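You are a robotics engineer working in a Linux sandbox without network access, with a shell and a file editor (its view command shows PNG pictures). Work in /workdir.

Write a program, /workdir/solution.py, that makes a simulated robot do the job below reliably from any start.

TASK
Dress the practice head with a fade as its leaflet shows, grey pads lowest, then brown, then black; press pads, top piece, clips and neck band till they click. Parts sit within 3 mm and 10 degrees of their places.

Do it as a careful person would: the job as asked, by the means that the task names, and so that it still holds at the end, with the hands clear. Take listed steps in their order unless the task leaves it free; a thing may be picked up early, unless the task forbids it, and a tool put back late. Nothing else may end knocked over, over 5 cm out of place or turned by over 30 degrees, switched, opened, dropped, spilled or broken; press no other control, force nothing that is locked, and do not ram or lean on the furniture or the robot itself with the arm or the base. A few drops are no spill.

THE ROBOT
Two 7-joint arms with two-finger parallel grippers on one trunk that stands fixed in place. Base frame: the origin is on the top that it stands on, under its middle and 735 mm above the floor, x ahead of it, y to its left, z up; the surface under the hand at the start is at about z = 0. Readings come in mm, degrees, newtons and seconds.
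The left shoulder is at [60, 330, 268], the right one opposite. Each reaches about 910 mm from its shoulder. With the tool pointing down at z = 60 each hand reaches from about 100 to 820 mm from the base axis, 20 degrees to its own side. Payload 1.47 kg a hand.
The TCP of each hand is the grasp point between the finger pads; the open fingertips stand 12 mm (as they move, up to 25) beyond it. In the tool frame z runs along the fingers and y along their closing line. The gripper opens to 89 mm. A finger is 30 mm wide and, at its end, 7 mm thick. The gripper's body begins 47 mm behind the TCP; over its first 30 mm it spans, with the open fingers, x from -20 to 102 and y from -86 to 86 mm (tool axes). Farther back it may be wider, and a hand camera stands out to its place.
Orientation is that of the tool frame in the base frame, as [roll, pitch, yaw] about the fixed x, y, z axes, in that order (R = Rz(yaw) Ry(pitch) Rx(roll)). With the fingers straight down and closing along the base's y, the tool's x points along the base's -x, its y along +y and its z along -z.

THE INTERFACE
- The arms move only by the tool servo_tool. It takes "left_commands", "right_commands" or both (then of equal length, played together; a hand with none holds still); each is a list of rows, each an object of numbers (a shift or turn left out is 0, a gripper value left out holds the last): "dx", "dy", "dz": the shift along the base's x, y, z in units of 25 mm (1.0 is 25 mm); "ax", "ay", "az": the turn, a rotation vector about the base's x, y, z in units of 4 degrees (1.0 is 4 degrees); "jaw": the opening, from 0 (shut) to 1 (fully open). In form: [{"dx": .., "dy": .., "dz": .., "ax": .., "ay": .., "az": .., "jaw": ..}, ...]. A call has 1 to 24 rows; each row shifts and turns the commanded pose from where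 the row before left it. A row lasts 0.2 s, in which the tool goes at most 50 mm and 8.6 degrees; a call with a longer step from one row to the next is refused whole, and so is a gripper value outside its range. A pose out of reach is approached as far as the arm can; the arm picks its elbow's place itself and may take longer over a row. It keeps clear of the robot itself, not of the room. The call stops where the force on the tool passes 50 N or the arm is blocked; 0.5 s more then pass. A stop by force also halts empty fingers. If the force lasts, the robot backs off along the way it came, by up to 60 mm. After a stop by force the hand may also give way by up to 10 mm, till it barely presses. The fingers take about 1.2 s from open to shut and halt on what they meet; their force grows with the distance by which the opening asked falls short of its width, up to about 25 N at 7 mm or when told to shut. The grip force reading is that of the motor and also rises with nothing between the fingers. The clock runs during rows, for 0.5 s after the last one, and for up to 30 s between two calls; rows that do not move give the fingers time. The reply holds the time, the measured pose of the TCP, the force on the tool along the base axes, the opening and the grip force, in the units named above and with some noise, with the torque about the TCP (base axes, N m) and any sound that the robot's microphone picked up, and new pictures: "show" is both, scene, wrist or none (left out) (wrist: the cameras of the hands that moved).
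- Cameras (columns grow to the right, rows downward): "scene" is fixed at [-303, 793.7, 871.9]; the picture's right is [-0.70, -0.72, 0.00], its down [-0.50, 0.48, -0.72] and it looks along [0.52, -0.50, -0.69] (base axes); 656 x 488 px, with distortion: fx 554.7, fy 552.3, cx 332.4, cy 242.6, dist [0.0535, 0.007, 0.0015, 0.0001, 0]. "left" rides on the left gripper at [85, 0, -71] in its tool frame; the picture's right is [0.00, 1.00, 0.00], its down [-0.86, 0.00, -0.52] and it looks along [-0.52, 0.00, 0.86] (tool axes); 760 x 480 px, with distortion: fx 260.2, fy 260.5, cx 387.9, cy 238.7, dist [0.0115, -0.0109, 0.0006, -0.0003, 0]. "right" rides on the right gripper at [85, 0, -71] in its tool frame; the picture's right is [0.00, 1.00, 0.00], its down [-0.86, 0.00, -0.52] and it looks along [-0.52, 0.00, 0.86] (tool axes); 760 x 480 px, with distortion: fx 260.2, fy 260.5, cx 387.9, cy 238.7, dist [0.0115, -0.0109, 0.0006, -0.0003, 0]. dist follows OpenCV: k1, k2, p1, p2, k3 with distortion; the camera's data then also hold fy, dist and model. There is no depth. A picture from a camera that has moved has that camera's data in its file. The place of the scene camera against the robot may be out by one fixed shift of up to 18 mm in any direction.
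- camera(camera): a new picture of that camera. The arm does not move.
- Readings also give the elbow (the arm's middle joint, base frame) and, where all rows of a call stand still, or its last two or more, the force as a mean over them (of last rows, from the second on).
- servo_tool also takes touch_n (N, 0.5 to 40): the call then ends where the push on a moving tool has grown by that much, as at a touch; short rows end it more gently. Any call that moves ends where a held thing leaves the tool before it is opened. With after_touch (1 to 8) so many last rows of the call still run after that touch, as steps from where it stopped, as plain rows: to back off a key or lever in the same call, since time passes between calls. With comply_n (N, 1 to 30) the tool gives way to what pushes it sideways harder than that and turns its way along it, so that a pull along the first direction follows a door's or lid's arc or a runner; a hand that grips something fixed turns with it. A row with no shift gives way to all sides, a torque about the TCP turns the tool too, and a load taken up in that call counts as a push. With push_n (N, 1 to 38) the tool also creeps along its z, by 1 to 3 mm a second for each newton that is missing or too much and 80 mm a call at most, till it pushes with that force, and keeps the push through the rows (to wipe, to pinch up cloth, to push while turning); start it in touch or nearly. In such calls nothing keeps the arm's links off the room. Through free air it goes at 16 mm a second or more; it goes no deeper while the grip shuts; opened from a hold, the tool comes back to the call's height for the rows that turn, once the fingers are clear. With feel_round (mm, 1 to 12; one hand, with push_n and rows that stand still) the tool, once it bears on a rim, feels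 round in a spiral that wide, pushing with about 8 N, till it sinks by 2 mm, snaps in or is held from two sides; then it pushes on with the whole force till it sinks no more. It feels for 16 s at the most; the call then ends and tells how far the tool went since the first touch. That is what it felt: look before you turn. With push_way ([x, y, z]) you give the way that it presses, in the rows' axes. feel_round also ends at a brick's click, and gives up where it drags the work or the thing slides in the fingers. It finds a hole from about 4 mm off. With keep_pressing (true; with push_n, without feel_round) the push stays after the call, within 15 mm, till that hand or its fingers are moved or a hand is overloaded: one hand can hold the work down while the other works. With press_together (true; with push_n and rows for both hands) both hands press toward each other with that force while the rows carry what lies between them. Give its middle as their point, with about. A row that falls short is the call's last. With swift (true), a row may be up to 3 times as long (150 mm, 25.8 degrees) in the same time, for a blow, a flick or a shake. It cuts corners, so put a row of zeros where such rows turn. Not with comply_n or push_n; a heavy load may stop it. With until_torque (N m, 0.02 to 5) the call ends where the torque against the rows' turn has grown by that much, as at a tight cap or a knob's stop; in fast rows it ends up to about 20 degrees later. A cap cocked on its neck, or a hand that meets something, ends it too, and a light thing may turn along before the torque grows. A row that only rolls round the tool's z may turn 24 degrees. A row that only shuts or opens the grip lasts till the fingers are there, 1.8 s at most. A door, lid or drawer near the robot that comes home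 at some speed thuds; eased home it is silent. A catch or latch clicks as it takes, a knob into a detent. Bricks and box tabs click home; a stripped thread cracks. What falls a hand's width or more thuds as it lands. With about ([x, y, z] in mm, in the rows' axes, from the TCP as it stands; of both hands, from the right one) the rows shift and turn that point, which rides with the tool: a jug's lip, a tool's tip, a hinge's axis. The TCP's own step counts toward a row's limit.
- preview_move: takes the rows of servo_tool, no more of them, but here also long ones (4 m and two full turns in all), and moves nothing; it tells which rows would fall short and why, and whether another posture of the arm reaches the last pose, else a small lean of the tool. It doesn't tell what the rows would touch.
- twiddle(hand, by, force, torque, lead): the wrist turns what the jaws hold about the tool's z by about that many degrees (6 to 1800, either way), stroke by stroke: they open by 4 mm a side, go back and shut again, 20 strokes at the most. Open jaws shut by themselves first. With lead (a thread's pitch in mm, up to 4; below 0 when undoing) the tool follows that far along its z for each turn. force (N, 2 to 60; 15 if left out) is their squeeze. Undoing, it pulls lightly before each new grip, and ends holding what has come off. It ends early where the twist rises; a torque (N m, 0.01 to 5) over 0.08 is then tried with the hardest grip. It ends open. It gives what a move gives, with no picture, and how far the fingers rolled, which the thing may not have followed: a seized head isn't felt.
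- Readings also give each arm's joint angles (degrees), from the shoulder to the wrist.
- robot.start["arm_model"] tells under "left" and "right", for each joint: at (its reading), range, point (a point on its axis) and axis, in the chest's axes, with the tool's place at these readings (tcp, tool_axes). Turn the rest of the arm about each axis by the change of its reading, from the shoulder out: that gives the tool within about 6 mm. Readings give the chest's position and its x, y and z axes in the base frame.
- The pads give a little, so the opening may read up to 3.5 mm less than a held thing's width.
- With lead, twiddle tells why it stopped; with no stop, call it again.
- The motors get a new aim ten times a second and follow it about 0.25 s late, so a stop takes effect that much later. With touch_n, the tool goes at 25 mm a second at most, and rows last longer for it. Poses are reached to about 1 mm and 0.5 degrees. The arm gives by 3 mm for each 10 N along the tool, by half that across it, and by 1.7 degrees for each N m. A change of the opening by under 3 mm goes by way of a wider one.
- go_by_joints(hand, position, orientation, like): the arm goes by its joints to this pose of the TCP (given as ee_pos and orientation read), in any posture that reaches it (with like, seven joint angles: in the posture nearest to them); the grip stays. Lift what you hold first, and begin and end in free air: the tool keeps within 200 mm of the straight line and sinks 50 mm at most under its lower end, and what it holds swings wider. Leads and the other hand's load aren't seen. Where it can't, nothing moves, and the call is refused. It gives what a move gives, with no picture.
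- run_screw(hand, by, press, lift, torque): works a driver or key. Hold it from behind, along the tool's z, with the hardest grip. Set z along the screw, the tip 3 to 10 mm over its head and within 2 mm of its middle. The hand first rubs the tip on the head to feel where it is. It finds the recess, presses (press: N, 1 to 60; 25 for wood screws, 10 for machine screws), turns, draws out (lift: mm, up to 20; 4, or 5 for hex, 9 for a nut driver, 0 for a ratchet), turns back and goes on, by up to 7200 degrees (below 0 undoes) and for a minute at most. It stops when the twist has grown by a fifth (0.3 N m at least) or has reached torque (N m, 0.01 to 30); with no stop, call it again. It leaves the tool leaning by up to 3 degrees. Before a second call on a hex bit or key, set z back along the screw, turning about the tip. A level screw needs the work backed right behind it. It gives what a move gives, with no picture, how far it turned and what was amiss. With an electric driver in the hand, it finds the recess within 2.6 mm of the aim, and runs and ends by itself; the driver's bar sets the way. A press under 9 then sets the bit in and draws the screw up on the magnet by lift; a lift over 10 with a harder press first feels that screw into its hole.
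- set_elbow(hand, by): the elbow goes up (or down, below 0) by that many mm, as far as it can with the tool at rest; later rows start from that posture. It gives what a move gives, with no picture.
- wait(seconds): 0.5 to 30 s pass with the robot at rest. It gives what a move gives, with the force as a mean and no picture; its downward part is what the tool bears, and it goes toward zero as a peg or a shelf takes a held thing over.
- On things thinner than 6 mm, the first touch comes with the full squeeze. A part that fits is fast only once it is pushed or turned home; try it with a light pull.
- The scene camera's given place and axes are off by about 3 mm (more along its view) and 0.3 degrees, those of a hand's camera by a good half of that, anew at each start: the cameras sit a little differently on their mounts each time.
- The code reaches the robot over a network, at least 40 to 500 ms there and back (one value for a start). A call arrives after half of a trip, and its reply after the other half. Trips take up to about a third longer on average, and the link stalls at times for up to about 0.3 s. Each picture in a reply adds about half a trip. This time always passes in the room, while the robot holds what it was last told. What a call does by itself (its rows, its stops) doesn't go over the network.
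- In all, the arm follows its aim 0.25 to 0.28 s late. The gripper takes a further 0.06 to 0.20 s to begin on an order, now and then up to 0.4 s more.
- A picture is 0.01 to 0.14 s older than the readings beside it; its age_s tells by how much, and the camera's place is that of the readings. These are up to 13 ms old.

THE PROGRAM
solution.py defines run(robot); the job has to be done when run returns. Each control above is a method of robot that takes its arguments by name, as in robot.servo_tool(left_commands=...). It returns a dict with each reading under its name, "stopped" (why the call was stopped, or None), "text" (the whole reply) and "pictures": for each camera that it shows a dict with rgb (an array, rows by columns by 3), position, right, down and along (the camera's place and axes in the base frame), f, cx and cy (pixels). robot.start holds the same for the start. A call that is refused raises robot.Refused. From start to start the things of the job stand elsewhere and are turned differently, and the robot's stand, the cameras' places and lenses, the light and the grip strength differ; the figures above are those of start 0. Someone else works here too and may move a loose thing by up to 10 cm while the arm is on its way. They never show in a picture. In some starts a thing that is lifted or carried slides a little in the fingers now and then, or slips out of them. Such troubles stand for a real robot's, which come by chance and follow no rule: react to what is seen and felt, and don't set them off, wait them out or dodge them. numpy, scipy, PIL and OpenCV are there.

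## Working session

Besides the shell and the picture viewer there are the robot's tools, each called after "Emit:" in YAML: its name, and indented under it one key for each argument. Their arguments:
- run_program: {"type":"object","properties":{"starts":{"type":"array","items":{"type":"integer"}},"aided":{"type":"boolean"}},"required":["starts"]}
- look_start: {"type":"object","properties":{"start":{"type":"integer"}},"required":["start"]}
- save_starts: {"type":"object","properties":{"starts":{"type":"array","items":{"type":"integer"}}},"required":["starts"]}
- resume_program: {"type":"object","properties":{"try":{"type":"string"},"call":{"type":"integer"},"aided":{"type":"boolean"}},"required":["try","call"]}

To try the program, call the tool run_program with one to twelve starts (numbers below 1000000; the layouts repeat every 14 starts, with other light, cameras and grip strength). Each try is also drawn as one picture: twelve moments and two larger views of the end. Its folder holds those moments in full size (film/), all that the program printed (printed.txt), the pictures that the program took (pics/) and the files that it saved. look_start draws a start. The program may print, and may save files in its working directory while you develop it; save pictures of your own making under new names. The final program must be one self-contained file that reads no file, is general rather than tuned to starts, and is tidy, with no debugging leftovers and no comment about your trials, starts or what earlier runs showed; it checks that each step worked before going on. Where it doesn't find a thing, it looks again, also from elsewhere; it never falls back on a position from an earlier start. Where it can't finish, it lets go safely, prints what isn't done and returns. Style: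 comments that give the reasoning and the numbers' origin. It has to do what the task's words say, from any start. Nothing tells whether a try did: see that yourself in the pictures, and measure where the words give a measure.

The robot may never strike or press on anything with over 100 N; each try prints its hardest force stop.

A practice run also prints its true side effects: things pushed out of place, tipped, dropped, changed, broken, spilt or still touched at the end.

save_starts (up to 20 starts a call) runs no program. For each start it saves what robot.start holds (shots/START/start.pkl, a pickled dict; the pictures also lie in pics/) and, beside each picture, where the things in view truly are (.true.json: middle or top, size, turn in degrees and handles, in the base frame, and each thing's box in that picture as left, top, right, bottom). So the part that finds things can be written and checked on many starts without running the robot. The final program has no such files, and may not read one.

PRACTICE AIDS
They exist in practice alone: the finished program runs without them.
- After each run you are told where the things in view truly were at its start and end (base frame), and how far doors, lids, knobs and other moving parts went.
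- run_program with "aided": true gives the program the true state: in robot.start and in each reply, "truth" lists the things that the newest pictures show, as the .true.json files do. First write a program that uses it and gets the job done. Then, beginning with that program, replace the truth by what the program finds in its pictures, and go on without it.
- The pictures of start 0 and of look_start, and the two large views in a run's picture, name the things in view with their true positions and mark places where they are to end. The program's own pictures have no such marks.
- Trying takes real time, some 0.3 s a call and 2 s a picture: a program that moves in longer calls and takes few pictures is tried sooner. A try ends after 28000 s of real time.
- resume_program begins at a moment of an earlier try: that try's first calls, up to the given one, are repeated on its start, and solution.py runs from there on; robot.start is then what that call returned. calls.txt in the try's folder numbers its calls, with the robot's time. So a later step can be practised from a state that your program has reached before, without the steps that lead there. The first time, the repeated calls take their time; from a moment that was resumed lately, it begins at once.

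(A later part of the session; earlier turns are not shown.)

View /workdir/v/a.jpg

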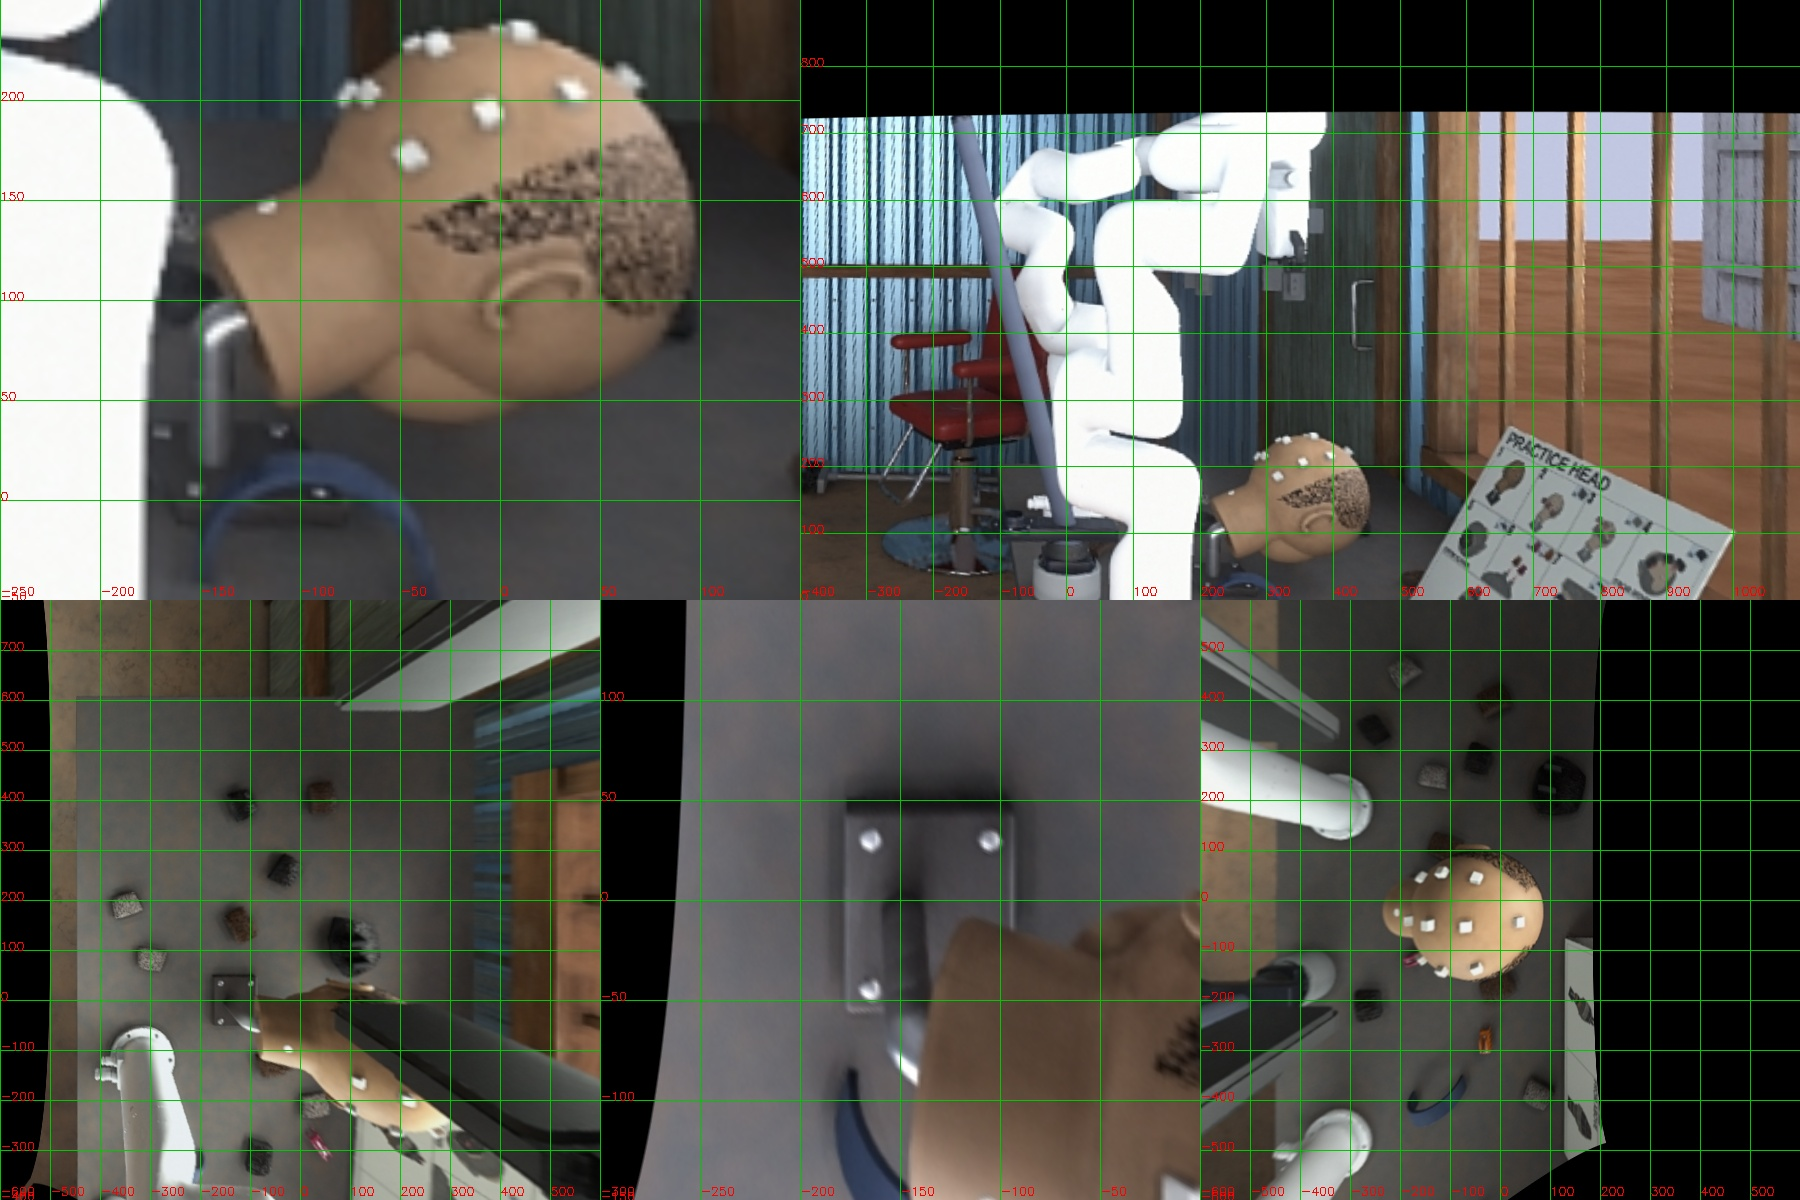

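```bash
cd /workdir && ls -la . prog src runs && cat build.sh && cat prog/*.py
```

```text
.:
total 120
drwxr-xr-x  9 agent agent  4096 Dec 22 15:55 .
drwxr-xr-x 22 root  root   4096 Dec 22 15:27 ..
-rw-r--r--  1 agent agent    23 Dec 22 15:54 build.sh
-rw-r--r--  1 agent agent  3344 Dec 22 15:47 fit0.py
-rw-r--r--  1 agent agent  1584 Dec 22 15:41 geo.py
-rw-r--r--  1 agent agent  3404 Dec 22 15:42 headfit0.py
-rw-r--r--  1 agent agent 32514 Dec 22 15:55 heads.pkl
-rw-r--r--  1 agent agent 15717 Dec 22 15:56 lib.py
-rw-r--r--  1 agent agent   780 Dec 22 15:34 mont.py
drwxr-xr-x  2 agent agent  4096 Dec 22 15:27 pics
drwxr-xr-x  2 agent agent  4096 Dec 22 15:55 prog
drwxr-xr-x  7 agent agent  4096 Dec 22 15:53 runs
drwxr-xr-x 16 agent agent  4096 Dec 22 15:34 shots
-rw-r--r--  1 agent agent  8707 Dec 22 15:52 solution.py
drwxr-xr-x  2 agent agent  4096 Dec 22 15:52 src
drwxr-xr-x  3 agent agent  4096 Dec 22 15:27 start0
-rw-r--r--  1 agent agent  1192 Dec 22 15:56 t.py
drwxr-xr-x  2 agent agent  4096 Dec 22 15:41 v

prog:
total 32
drwxr-xr-x 2 agent agent 4096 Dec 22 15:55 .
drwxr-xr-x 9 agent agent 4096 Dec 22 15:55 ..
-rw-r--r-- 1 agent agent 2581 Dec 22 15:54 10_geometry.py
-rw-r--r-- 1 agent agent 1862 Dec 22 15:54 20_shapes.py
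-rw-r--r-- 1 agent agent 3505 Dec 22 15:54 30_camera.py
-rw-r--r-- 1 agent agent 1561 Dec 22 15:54 40_head.py
-rw-r--r-- 1 agent agent 6208 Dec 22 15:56 60_arm.py

runs:
total 28
drwxr-xr-x 7 agent agent 4096 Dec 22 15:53 .
drwxr-xr-x 9 agent agent 4096 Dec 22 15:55 ..
drwxr-xr-x 4 agent agent 4096 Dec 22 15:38 002_start0
drwxr-xr-x 4 agent agent 4096 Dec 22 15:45 003_start0
drwxr-xr-x 4 agent agent 4096 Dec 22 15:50 004_start0
drwxr-xr-x 4 agent agent 4096 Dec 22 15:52 005_start0
drwxr-xr-x 4 agent agent 4096 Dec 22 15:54 006_start0

src:
total 40
drwxr-xr-x 2 agent agent 4096 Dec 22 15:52 .
drwxr-xr-x 9 agent agent 4096 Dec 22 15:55 ..
-rw-r--r-- 1 agent agent 2235 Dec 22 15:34 base0.py
-rw-r--r-- 1 agent agent 1260 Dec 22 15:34 e1.py
-rw-r--r-- 1 agent agent 1483 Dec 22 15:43 e2.py
-rw-r--r-- 1 agent agent 1061 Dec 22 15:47 e3.py
-rw-r--r-- 1 agent agent 1499 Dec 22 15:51 e4.py
-rw-r--r-- 1 agent agent 1140 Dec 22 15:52 e5.py
-rw-r--r-- 1 agent agent 1820 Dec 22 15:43 kin0.py
-rw-r--r-- 1 agent agent 3512 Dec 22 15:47 x0.py
cat prog/*.py > lib.py
"""Dress the practice head: nine hair pads, the top piece, two claw clips and the neck band.

The hand cameras find the head by its studs and the parts by their outlines. Each part is then
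picked up, looked at in the fingers, carried along a path checked against the head, the leaflet
and the robot itself, and pressed on till the microphone hears it snap.

Lengths are in mm, angles in degrees, forces in N; a pose is a 4 x 4 matrix in the base frame.
"""
import itertools
import re

import cv2
import numpy as np
from scipy.ndimage import gaussian_filter1d
from scipy.spatial.transform import Rotation

norm = np.linalg.norm
HANDS = ("left", "right")


# ------------------------------------------------------------------------------------ geometry

def shift(x=0.0, y=0.0, z=0.0):
    pose = np.eye(4)
    pose[:3, 3] = x, y, z
    return pose


def turn(axis, degrees):
    """The turn about "x", "y" or "z"; an array of angles gives an array of poses."""
    angle = np.radians(degrees)
    i, j = {"x": (1, 2), "y": (2, 0), "z": (0, 1)}[axis]
    pose = np.zeros(np.shape(angle) + (4, 4)) + np.eye(4)
    pose[..., i, i] = pose[..., j, j] = np.cos(angle)
    pose[..., j, i] = np.sin(angle)
    pose[..., i, j] = -np.sin(angle)
    return pose


def nudge(six):
    """The pose of a shift and a rotation vector."""
    pose = shift(*six[:3])
    pose[:3, :3] = cv2.Rodrigues(np.radians(np.asarray(six[3:6], float)))[0]
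    return pose


def six_of(pose):
    return np.r_[pose[:3, 3], Rotation.from_matrix(pose[:3, :3]).as_rotvec(degrees=True)]


def inverse(pose):
    return np.linalg.inv(pose)


def carry(pose, points):
    return np.asarray(points, float) @ pose[:3, :3].T + pose[:3, 3]


def apart(a, b):
    """The distance and the angle between two poses."""
    six = six_of(inverse(a) @ b)
    return norm(six[:3]), norm(six[3:])


def heading(pose):
    return np.degrees(np.arctan2(pose[1, 0], pose[0, 0]))


def box(xs, ys, zs):
    return np.array(list(itertools.product(xs, ys, zs)), float)


def box_distance(points, low, high):
    """Signed distance from an axis-parallel box."""
    out = np.maximum(np.subtract(low, points), np.subtract(points, high))
    return norm(np.maximum(out, 0), axis=-1) + np.minimum(out.max(-1), 0)


def rod_distance(points, a, b):
    """Distance from the line segment a-b."""
    a, way = np.asarray(a, float), np.subtract(b, a)
    along = np.clip((points - a) @ way / (way @ way), 0, 1)
    return norm(points - a - along[..., None] * way, axis=-1)


DOWN = turn("y", 180)  # the tool's axes with the fingers straight down


# -------------------------------------------------------------------------------------- shapes
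# The kit's dimensions, measured by triangulation. A shape is an array of convex pieces of eight
# corners each.

# The head's frame lies on the table under the middle of the skull, x toward the crown. The skull
# is a ball, bowed forward on a neck that is bolted to the table.
SKULL_RADIUS = 89.0
SKULL = shift(z=134.0) @ turn("y", 68.0)  # z runs from the neck to the crown
ROWS = {"grey": -26.5, "brown": 0.0, "black": 27.0}  # the studs' latitudes
COLUMNS = (37.6, 0.0, -37.6)  # and longitudes
CROWN = 63.7  # the latitude of the top piece's stud


def on_skull(latitude, longitude, radius=SKULL_RADIUS):
    """A frame on the skull: z outward, y toward the crown."""
    return (SKULL @ turn("z", -90 - longitude) @ turn("x", 90 - latitude) @ shift(z=radius))


STUD_FRAMES = [on_skull(lat, lon) for lat in ROWS.values() for lon in COLUMNS] + [on_skull(CROWN, 0)]
STUD = box((-5.5, 5.5), (-5.5, 5.5), (-0.5, 6.5))


def tip_length(gap):
    """How far the fingertips stand beyond the TCP: they swing on 55 mm links, from 12 mm when
    open to 25 mm at a gap of 18."""
    return np.sqrt(55.0 ** 2 - (gap / 2 - 9) ** 2) - 30.0


def gripper_pieces(gap):
    """What the hand camera sees of its own gripper, in the tool frame."""
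    tip, inner = tip_length(gap), gap / 2
    pieces = [box((-30, 33), (-54, 54), (-66, -46))]
    for side in (-1, 1):
        pieces += [box((-16, 16), side * np.array([inner, inner + 7.5]), (tip - 40, tip)),
                   box((-9, 9), side * np.array([inner + 5, inner + 13]), (tip - 44, tip - 9)),
                   box((-15, 15), side * np.array([inner, inner + 20]), (tip - 62, tip - 37)),
                   box((-12, 12), side * np.array([inner + 8, inner + 48]), (tip - 76, tip - 48))]
    return np.array(pieces)


# ------------------------------------------------------------------------------------ pictures

# A hand camera in its tool frame, from the robot's data; columns: right, down, along, place.
MOUNT = np.array([[0, -0.856, -0.517, 85], [1, 0, 0, 0], [0, -0.517, 0.856, -71], [0, 0, 0, 1.0]])


class View:
    """A picture with its camera; `skew` is how the camera truly sits against its given place."""

    def __init__(self, picture, skew=np.eye(4), gap=None):
        self.rgb = np.asarray(picture["rgb"], np.float32)
        self.focal = np.array([picture["f"], picture.get("fy", picture["f"])])
        self.middle = np.array([picture["cx"], picture["cy"]])
        self.dist = np.array(picture.get("dist", np.zeros(5)), float)
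        self.given = shift(*picture["position"])
        axes = np.column_stack([picture["right"], picture["down"], picture["along"]])
        self.given[:3, :3] = Rotation.from_matrix(axes).as_matrix()
        self.pose = self.given @ skew
        self.tool = self.given @ inverse(MOUNT)
        self.gap = gap  # the fingers' opening; None for the fixed camera

    @property
    def place(self):
        return self.pose[:3, 3]

    def project(self, points, pose=None):
        local = carry(inverse(self.pose if pose is None else pose), points)
        # Points behind the camera or far off its axis are kept outside the picture: the
        # distortion polynomial would fold them back into it.
        xy = local[..., :2] / np.maximum(local[..., 2:], 1e-3)
        xy = xy / np.maximum(1, norm(xy, axis=-1, keepdims=True) / 2.0)
        x, y = xy[..., 0], xy[..., 1]
        k1, k2, p1, p2, k3 = self.dist
        rr = x * x + y * y
        radial = 1 + rr * (k1 + rr * (k2 + rr * k3))
        bent = np.stack([x * radial + 2 * p1 * x * y + p2 * (rr + 2 * x * x),
                         y * radial + 2 * p2 * x * y + p1 * (rr + 2 * y * y)], -1)
        return bent * self.focal + self.middle

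    def shadow(self, pieces, grow=0):
        """The mask of the pixels that these convex pieces cover."""
        mask = np.zeros(self.rgb.shape[:2], np.uint8)
        for piece in pieces:
            if carry(inverse(self.pose), piece)[:, 2].max() > 0:
                hull = cv2.convexHull(np.round(self.project(piece)).astype(np.int32))
                cv2.fillConvexPoly(mask, hull, 1)
        return cv2.dilate(mask, disc(grow)) if grow else mask

    def own_hand(self, grow=3):
        """The pixels that the camera's own gripper covers."""
        pieces = [] if self.gap is None else carry(self.tool, gripper_pieces(self.gap))
        return self.shadow(pieces, grow)


def disc(radius):
    return cv2.getStructuringElement(cv2.MORPH_ELLIPSE, (2 * radius + 1,) * 2)


def blur(image, sigma):
    return cv2.GaussianBlur(image, (0, 0), sigma)


def sample(image, pixels, outside=0):
    pixels = np.asarray(pixels, np.float32)
    return cv2.remap(image, pixels[..., 0], pixels[..., 1], cv2.INTER_LINEAR,
                     borderValue=(outside,) * 3)


class Grid:
    """A map of a level rectangle: rows run along the base's x, columns along its y."""

    def __init__(self, low, high, step):
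        self.low, self.step = np.array(low, float), step
        self.xy = np.stack(np.meshgrid(np.arange(low[0], high[0], step),
                                       np.arange(low[1], high[1], step), indexing="ij"), -1)
        self.shape = self.xy.shape[:2]

    def at(self, height):
        return np.dstack([self.xy, np.full(self.shape, float(height))])


# ---------------------------------------------------------------------------- finding the head

def spot_head(views):
    """The head's pose to a few mm, and how clearly it showed: the place and heading at which
    the most studs fall on white spots in tan skin."""
    grid = Grid((0, -900), (900, 900), 2.0)
    tops = np.array([carry(frame, [0, 0, 5.0]) for frame in STUD_FRAMES[:9]])
    layers = np.zeros((len(tops),) + grid.shape, np.float32)
    for view in views:
        for layer, top in zip(layers, tops):
            flat = sample(blur(view.rgb, 0.7), view.project(grid.at(top[2])))
            red, blue = flat[..., 0] + 8, flat[..., 2] + 8
            # Opening with a disc wider than a stud (11 mm) leaves the skin round it.
            whiter = cv2.morphologyEx(blue / red, cv2.MORPH_TOPHAT, disc(5))
            lighter = cv2.morphologyEx(np.log(blue), cv2.MORPH_TOPHAT, disc(5))
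            skin = blue / red - whiter < 0.8
            spot = np.clip(whiter / 0.25, 0, 1) * np.clip(lighter / 0.4, 0, 1) * skin
            np.maximum(layer, blur(spot.astype(np.float32), 1.5), out=layer)
    best = (0.0, None)
    for yaw in range(-180, 180, 3):
        steps = np.round(carry(turn("z", yaw), tops)[:, :2] / grid.step).astype(int)
        votes = sum(np.roll(layer, -step, (0, 1)) for layer, step in zip(layers, steps))
        cell = np.unravel_index(votes.argmax(), grid.shape)
        if votes[cell] / len(tops) > best[0]:
            best = (votes[cell] / len(tops), shift(*grid.xy[cell]) @ turn("z", yaw))
    return best[1], best[0]


# ---------------------------------------------------------------------------------- kinematics

# Link lengths, as in robot.start["arm_model"]: shoulder to elbow, elbow to wrist, wrist to TCP.
UPPER_ARM = np.array([52.5, 0, 293.0])
FOREARM = np.array([-77.5, 0, 342.5])
WRIST = np.array([-76.0, 0, 247.0])

# Balls that cover the arm: link, centre in that link's frame, radius. Link 0 is the column.
ARM_BALLS = np.array([
    (0, 0, 0, -268, 66), (0, 0, 0, -225, 52), (0, 0, 0, -185, 52), (0, 0, 0, -145, 52),
    (0, 0, 0, -100, 54), (0, 0, 0, -50, 58), (1, 0, -20, 0, 58),
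    (2, 0, 60, 0, 56), (2, 0, 62, 50, 54), (2, 0, 58, 100, 54), (2, 0, 0, 115, 50),
    (2, 0, 0, 165, 48), (3, 0, 0, 215, 48), (3, 15, 10, 260, 52), (3, 52, 20, 293, 56),
    (4, 0, -55, 0, 54), (4, -40, -55, 45, 52), (4, -75, -48, 88, 52), (4, -77, 0, 100, 48),
    (4, -77, 0, 150, 46), (5, 0, 0, -140, 46), (5, 20, 0, -95, 44), (5, 20, 20, -50, 44),
    (5, 0, 35, 0, 44), (6, 0, -35, 0, 48), (6, -40, -20, 0, 52), (6, -76, 0, -10, 44),
    (6, -76, 0, 35, 44), (6, -76, 0, 75, 44)], float)
BALL_LINK = ARM_BALLS[:, 0].astype(int)


def hand_balls(gap):
    """Balls that cover the gripper and its camera in the tool frame, the last 20 mm of the
    fingers left out: those go where the work is."""
    tip, inner = tip_length(gap), gap / 2
    balls = [(86, 0, -86, 24), (55, 0, -105, 16), (-40, 0, -100, 26)]
    for side in (-1, 1):
        balls += [(0, 14 * side, -135, 38), (3, 20 * side, -100, 36), (5, 26 * side, -70, 29),
                  (0, (inner + 30) * side, tip - 77, 16), (0, (inner + 17) * side, tip - 56, 17),
                  (0, (inner + 2) * side, tip - 36, 17)]
    return np.array(balls, float)


def wrap(degrees):
    return (degrees + 180) % 360 - 180


class Arm:
    """One arm's geometry. The left arm is the right one's mirror image, so its odd joints read
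    the other way round; joint angles are kept here with the right arm's signs."""

    def __init__(self, start, hand):
        model = start["arm_model"][hand]
        odd = np.sign(model["axis"][0][2])
        self.sign = np.array([odd, 1, odd, 1, odd, 1, odd])
        self.base = shift(*np.add(start["chest position"], model["point"][0]))
        self.low, self.high = np.array(model["range"]).T
        self.cover = np.c_[ARM_BALLS[:, 1:4] * [1, odd, 1], np.ones(len(ARM_BALLS))]

    def frames(self, joints):
        """The frames of the column, the six links and the tool, for each row of joint angles."""
        q = np.atleast_2d(joints).T
        steps = (turn("z", q[0]), turn("y", q[1]), turn("z", q[2]),
                 shift(*UPPER_ARM) @ turn("y", q[3]), shift(*FOREARM) @ turn("z", q[4]),
                 turn("y", q[5]), shift(*WRIST) @ turn("z", q[6] + 180))
        first = np.broadcast_to(self.base, steps[0].shape)
        return np.stack(list(itertools.accumulate(steps, np.matmul, initial=first)), 1)

    def balls(self, joints, on_tool):
        """Centres and radii of the arm's balls, followed by those given in the tool frame."""
        frames = self.frames(joints)
        arm = (frames[:, BALL_LINK, :3] @ self.cover[..., None])[..., 0]
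        hand = on_tool[:, :3] @ frames[:, 7, :3, :3].transpose(0, 2, 1) + frames[:, 7, None, :3, 3]
        return np.concatenate([arm, hand], 1), np.r_[ARM_BALLS[:, 4], on_tool[:, 3]]

    def slack(self, joints):
        """How far the tightest joint is from its end."""
        return np.minimum(joints - self.low, self.high - joints).min(-1)

    def postures(self, pose):
        """The postures that reach a pose. With the last joint fixed the wrist's place is known
        and the other six follow in closed form, so that joint is swept."""
        q7 = np.repeat(np.arange(-172.0, 173, 2), 2)
        link6 = pose @ turn("z", -q7 - 180) @ shift(*-WRIST)
        reach = link6[:, :3, 3] - self.base[:3, 3]
        upper, fore = norm(UPPER_ARM), norm(FOREARM)
        with np.errstate(invalid="ignore"):
            bend = np.arccos(((reach ** 2).sum(1) - upper ** 2 - fore ** 2) / (2 * upper * fore))
            q4 = np.degrees(bend + np.arcsin(UPPER_ARM[0] / upper) - np.arcsin(FOREARM[0] / fore))
            in4 = FOREARM + turn("y", -q4)[:, :3, :3] @ UPPER_ARM
            in6 = np.einsum("nij,ni->nj", link6[:, :3, :3], reach)
            spread = np.arccos(in4[:, 2] / np.hypot(in6[:, 0], in6[:, 2]))
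        q6 = np.degrees(np.arctan2(-in6[:, 0], in6[:, 2]) + spread * np.resize([1, -1], len(q7)))
        in5 = np.einsum("nij,nj->ni", turn("y", q6)[:, :3, :3], in6)
        q5 = np.degrees(np.arctan2(0, in4[:, 0]) - np.arctan2(in5[:, 1], in5[:, 0]))
        link3 = link6 @ turn("y", -q6) @ turn("z", -q5) @ turn("y", -q4)
        q1 = np.degrees(np.arctan2(link3[:, 1, 2], link3[:, 0, 2]))
        q2 = np.degrees(np.arccos(np.clip(link3[:, 2, 2], -1, 1)))
        q3 = np.degrees(np.arctan2(link3[:, 2, 1], -link3[:, 2, 0]))
        joints = wrap(np.r_[np.c_[q1, q2, q3, q4, q5, q6, q7],
                            np.c_[q1 + 180, -q2, q3 + 180, q4, q5, q6, q7]])
        return joints[self.slack(joints) > 3]

    def follow(self, joints, poses):
        """The postures that the arm passes when the tool goes through these nearby poses with
        the least joint motion, for several first postures at once. NaN: it can't follow."""
        joints, passed = np.atleast_2d(joints).copy(), []
        for pose in poses:
            for _ in range(3):
                frames = self.frames(joints)
                tool = frames[:, 7]
                axes = np.stack([frames[:, j + 1, :3, 2 - j % 2] for j in range(7)], 1)
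                levers = tool[:, None, :3, 3] - frames[:, 1:, :3, 3]
                jacobian = np.concatenate([np.cross(axes, levers) / 300, axes], -1)
                twist = np.cross(tool[:, :3, :3], pose[:3, :3], axis=-2).sum(-1) / 2
                error = np.c_[(pose[:3, 3] - tool[:, :3, 3]) / 300, twist]
                gram = jacobian.transpose(0, 2, 1) @ jacobian + 1e-4 * np.eye(6)
                joints += np.degrees(jacobian @ np.linalg.solve(gram, error[..., None]))[..., 0]
            passed.append(np.where(norm(error, axis=1, keepdims=True) < 0.002, joints, np.nan))
        return np.stack(passed, 1)
```

```bash
cd /workdir && cat src/base0.py src/x0.py src/e4.py geo.py mont.py
```

```text
import pickle, numpy as np, cv2
from scipy.spatial.transform import Rotation as Rot
def rx(a): return Rot.from_euler('x',a,degrees=True).as_matrix()
def ry(a): return Rot.from_euler('y',a,degrees=True).as_matrix()
def rz(a): return Rot.from_euler('z',a,degrees=True).as_matrix()
DOWN=np.diag([-1.,1,-1])
CAM=np.array([85.,0,-71]); ALONG=np.array([-0.517,0,0.856])
np.set_printoptions(precision=1,suppress=True,linewidth=200)
class Bot:
    def __init__(s,robot):
        s.r=robot; s.last=robot.start; s.log=[]
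    def pose(s,h):
        return np.array(s.last[h+'_ee_pos'],float),Rot.from_euler('xyz',s.last[h+'_orientation'],degrees=True).as_matrix()
    def state(s,h):
        l=s.last
        return f"t={l['time']} p={l[h+'_ee_pos']} o={l[h+'_orientation']} F={l[h+'_ft_force']} T={l[h+'_ft_torque']} gap={l[h+'_finger_gap']} gf={l[h+'_gripper_force']} q={l[h+'_joint angles']} stop={l['stopped']} "+' | '.join(x for x in l['text'].split('\n') if not x.startswith(('left_','right_','chest','time')))
    def move(s,h,p,R=None,jaw=None,v=40,w=8,hold=0,**kw):
        p0,R0=s.pose(h)
        if R is None: R=R0
        d=np.array(p,float)-p0; a=Rot.from_matrix(R@R0.T).as_rotvec(degrees=True)
        n=int(max(1,np.ceil(np.linalg.norm(d)/v),np.ceil(np.linalg.norm(a)/w)))
        row=dict(zip(['dx','dy','dz','ax','ay','az'],map(float,np.r_[d/25/n,a/4/n])))
        if jaw is not None: row['jaw']=jaw/89
        rows=[row]*n+[{'dx':0.}]*hold
        while rows:
            s.last=s.r.servo_tool(**{h+'_commands':rows[:24]},**kw); rows=rows[24:]
            if s.last['stopped']: break
        print(h,'to',np.array(p,float),s.state(h))
    def grip(s,h,jaw):
        s.last=s.r.servo_tool(**{h+'_commands':[{'jaw':jaw/89}]}); print(h,'grip',jaw,s.state(h))
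    def pic(s,h,name,cam=None):
        r=s.r.camera(camera=cam or h); P=dict(r['pictures'][cam or h]); P['name']=name; P['tool']=s.pose(h); P['hand']=h; P['truth']=r.get('truth'); P['gap']=s.last[h+'_finger_gap']
        cv2.imwrite(name+'.png',P.pop('rgb')[...,::-1]); s.log.append(P); pickle.dump(s.log,open('log.pkl','wb'))
        return r
    def look(s,h,target,R,dist,name):
        p=np.array(target,float)-R@ALONG*dist-R@CAM
        s.move(h,p,R); s.pic(h,name)
import re
RH=88.
HC=np.array([374.2,144.7,133.8]); HR=ry(68)
def seat(el,az,r=RH):
    F=HR@rz(-az)@ry(el-90)@rz(-90)
    return HC+F[:,2]*r,F
def seat(el,az,r=RH):
    e,a=np.radians([el,az]); z=HR@[-np.cos(e)*np.cos(a),np.cos(e)*np.sin(a),np.sin(e)]; y=HR@[np.sin(e)*np.cos(a),-np.sin(e)*np.sin(a),np.cos(e)]
    return HC+z*r,np.c_[np.cross(y,z),y,z]
class X(Bot):
    def __init__(s,robot):
        super().__init__(robot); s.aim={h:s.pose(h) for h in('left','right')}; s.bias={'left':np.array([-1.1,0,-.3]),'right':np.array([.15,-.15,.3])}; s.ref=None
    def state(s,h):
        l=s.last; p,R=s.pose(h); p=p+s.bias[h]; F=np.array(l[h+'_ft_force']);T=np.array(l[h+'_ft_torque']); a=s.aim[h][0]+s.bias[h]; ang=''
        if s.ref is not None: p=(p-s.ref[0])@s.ref[1]; F=F@s.ref[1]; T=T@s.ref[1]; a=(a-s.ref[0])@s.ref[1]; ang=Rot.from_matrix(R@s.aim[h][1].T).as_rotvec(degrees=True)@s.ref[1]
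        ex=' | '.join(x for x in l['text'].split('\n') if not x.startswith(('left_','right_','chest','time','left joints','right joints')))
        return f"t={l['time']} aim={a} p={p} {ang} F={F} gap={l[h+'_finger_gap']} gf={l[h+'_gripper_force']} "+ex.replace('the force on the tool changed by as much as was asked; the commanded pose now lies on the row\'s line, as far along as the tool got','TOUCH')
    def move(s,h,p,R=None,jaw=None,v=30,w=8,hold=0,quiet=False,**kw):
        p0,R0=s.aim[h]; p=np.array(p,float)-s.bias[h]
        if R is None: R=R0
        d=p-p0; a=Rot.from_matrix(R@R0.T).as_rotvec(degrees=True)
        n=int(max(1,np.ceil(np.linalg.norm(d)/v),np.ceil(np.linalg.norm(a)/w)))
        row=dict(zip(['dx','dy','dz','ax','ay','az'],map(float,np.r_[d/25/n,a/4/n])))
        if jaw is not None: row['jaw']=jaw/89
        rows=[row]*n+[{'dx':0.}]*hold; s.aim[h]=(p,R)
        while rows:
            s.last=s.r.servo_tool(**{h+'_commands':rows[:24]},**kw); rows=rows[24:]
            if s.last['stopped'] or 'out of reach' in s.last['text'] or 'push_n' in kw:
                if "row's line" in s.last['text']: u=d/np.linalg.norm(d); s.aim[h]=(p0+u*((s.pose(h)[0]-p0)@u),R)
                else: s.aim[h]=s.pose(h)
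                break
        if not quiet or s.last['stopped']: print(h[0],s.state(h))
    def at(s,h): return s.aim[h][0]+s.bias[h]
    def gj(s,h,p,R):
        p=np.array(p,float)-s.bias[h]; q=Kin(s.r.start if 'arm_model' in s.r.start else START,h).ik(p,R)
        s.last=s.r.go_by_joints(hand=h,position=list(map(float,p)),orientation=Rot.from_matrix(R).as_euler('xyz',degrees=True).tolist(),like=q.tolist()); s.aim[h]=(p,R)
        print('GJ',h[0],q,s.state(h))
    def pic(s,h,name,cam=None):
        r=super().pic(h,name,cam)
        if not cam:
            p,R=s.pose(h); s.bias[h]=r['pictures'][h]['position']-R@CAM-p
        t=[(t['name'][:6],t['centre'],t['yaw'],t['tilt']) for t in r.get('truth') or [] if t['centre'][2]>40 and 'leaf' not in t['name']]
        print('PIC',name,s.bias[h],t); return r
    def pick(s,h,c,yaw,w,tipz,flip,name):
        """returns tool rotation in the part frame"""
        s.ref=None
        G=rz(180*flip)@np.diag([-1.,1,-1]); R=rz(yaw)@G
        s.gj(h,[c[0],c[1],330],R); s.move(h,[c[0],c[1],90],jaw=w+16,quiet=True); s.pic(h,name+'_pre')
        s.move(h,[c[0],c[1],tipz+tip(w)+8],quiet=True); s.move(h,[c[0],c[1],tipz+tip(w)],v=3); s.pic(h,name+'_down'); s.grip(h,0); s.move(h,s.at(h),hold=2); s.pic(h,name+'_shut')
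        s.move(h,[c[0],c[1],100],v=15); s.pic(h,name+'_held'); s.move(h,[c[0],c[1],330],quiet=True)
        return G
def run(robot):
    b=X(robot); h='left'
    def press(h,P,F,name,op,mode):
        b.ref=(P,F); b.pic(h,name+'_over')
        b.move(h,P+F[:,2]*14,quiet=True); b.move(h,P+F[:,2]*10,v=2); b.pic(h,name+'_near')
        b.move(h,P-F[:,2]*4,v=1.2,touch_n=3)
        if mode=='feel': b.move(h,b.at(h),hold=2,push_n=12,feel_round=4)
        elif mode=='push': b.move(h,b.at(h),hold=8,push_n=12)
        else:
            for i in range(14):
                b.move(h,b.at(h)-F[:,2]*1.5,hold=2)
                if np.linalg.norm(b.last[h+'_ft_force'])>22 or 'heard' in b.last['text']: break
        b.pic(h,name+'_pressed'); b.grip(h,op); b.move(h,P+F[:,2]*60); b.pic(h,name+'_after')
    def pad(h,c,yaw,w,H,depth,flip,el,az,ro,name,mode,off=(0,0)):
        print('=====',name)
        G=b.pick(h,c,yaw,w,H-depth,flip,name)
        o,F=seat(el,az,ro-depth+tip(w)); P=o+F@[off[0]-.5,off[1]+el/27*1.2,0]
        b.gj(h,P+F[:,2]*110+[0,0,40],F@G); b.gj(h,P+F[:,2]*50,F@G); press(h,P,F,name,w+8,mode); b.gj(h,P+F[:,2]*110+[0,0,50],F@G)
    def park(h): b.ref=None; b.gj(h,[300,450 if h=='left' else -330,380],rz(180)@DOWN)
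    park('right')
    pad('left',[247,390],170,43,15,10,0,-26.6,37.6,99,'g1','feel',(2.5,0))
    pad('left',[187,598],-143,43,15,10,0,-26.6,0,99,'g2','push')
    park('left')
    pad('right',[451,-234],-28,43,15,10,1,-26.6,-37.6,99,'g3','feel')
    park('right')
    pad('left',[364,538],25,47,20,7,0,0,0,103,'b1','step')
    pad('left',[335,421],-106,49,24,7,0,26.8,0,107,'k1','step')
import pickle,numpy as np,cv2,json
from scipy.spatial.transform import Rotation as Rot
from scipy.optimize import least_squares
np.set_printoptions(precision=2,suppress=True,linewidth=200)
def rx(a): return Rot.from_euler('x',a,degrees=True).as_matrix()
def ry(a): return Rot.from_euler('y',a,degrees=True).as_matrix()
def rz(a): return Rot.from_euler('z',a,degrees=True).as_matrix()
def rv(v): return Rot.from_rotvec(v,degrees=True).as_matrix()
def load(d):
    L={p['name']:p for p in pickle.load(open(d+'/log.pkl','rb'))}
    for n,p in L.items(): p['rgb']=cv2.imread(f'{d}/{n}.png')[...,::-1].copy()
    return L
def campose(P,cal=None):
    R=np.array([P['right'],P['down'],P['along']]).T; u,_,v=np.linalg.svd(R); R=u@v; p=np.array(P['position'],float)
    if cal is not None: p=p+R@cal[:3]; R=R@rv(cal[3:6])
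    return p,R
def proj(P,X,cal=None):
    p,R=campose(P,cal); c=(np.asarray(X,float)-p)@R; x=c[...,0]/c[...,2]; y=c[...,1]/c[...,2]
    k1,k2,p1,p2,k3=P['dist']; r=x*x+y*y; g=1+r*(k1+r*(k2+r*k3))
    return np.stack([P['f']*(x*g+2*p1*x*y+p2*(r+2*x*x))+P['cx'],P['fy']*(y*g+p1*(r+2*y*y)+2*p2*x*y)+P['cy']],-1)
def rays(P,uv,cal=None):
    p,R=campose(P,cal); K=np.array([[P['f'],0,P['cx']],[0,P['fy'],P['cy']],[0,0,1.]])
    n=cv2.undistortPoints(np.asarray(uv,float).reshape(-1,1,2),K,np.array(P['dist'],float)).reshape(-1,2)
    d=np.c_[n,np.ones(len(n))]@R.T
    return p,d/np.linalg.norm(d,axis=1)[:,None]
def tri(obs):
    A=np.zeros((3,3));b=np.zeros(3)
    for p,d in obs:
        d=d.ravel();M=np.eye(3)-np.outer(d,d);A+=M;b+=M@p
    return np.linalg.solve(A,b)
import sys,cv2,numpy as np
# usage: mont.py out cols scale files...
out,cols,sc=sys.argv[1],int(sys.argv[2]),float(sys.argv[3])
ims=[]
for f in sys.argv[4:]:
    crop=None
    if ':' in f: f,c=f.split(':'); crop=[int(x) for x in c.split(',')]
    im=cv2.imread(f)
    if crop: im=im[crop[1]:crop[3],crop[0]:crop[2]]
    im=cv2.resize(im,None,fx=sc,fy=sc,interpolation=cv2.INTER_AREA if sc<1 else cv2.INTER_CUBIC)
    cv2.putText(im,'/'.join(f.split('/')[-3:]).replace('/pics','').replace('.png',''),(3,12),0,0.42,(0,255,0),1)
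    ims.append(im)
h=max(i.shape[0] for i in ims);w=max(i.shape[1] for i in ims)
R=(len(ims)+cols-1)//cols
M=np.zeros((R*h,cols*w,3),np.uint8)
for k,i in enumerate(ims): M[k//cols*h:k//cols*h+i.shape[0],k%cols*w:k%cols*w+i.shape[1]]=i
cv2.imwrite(out,M)
```

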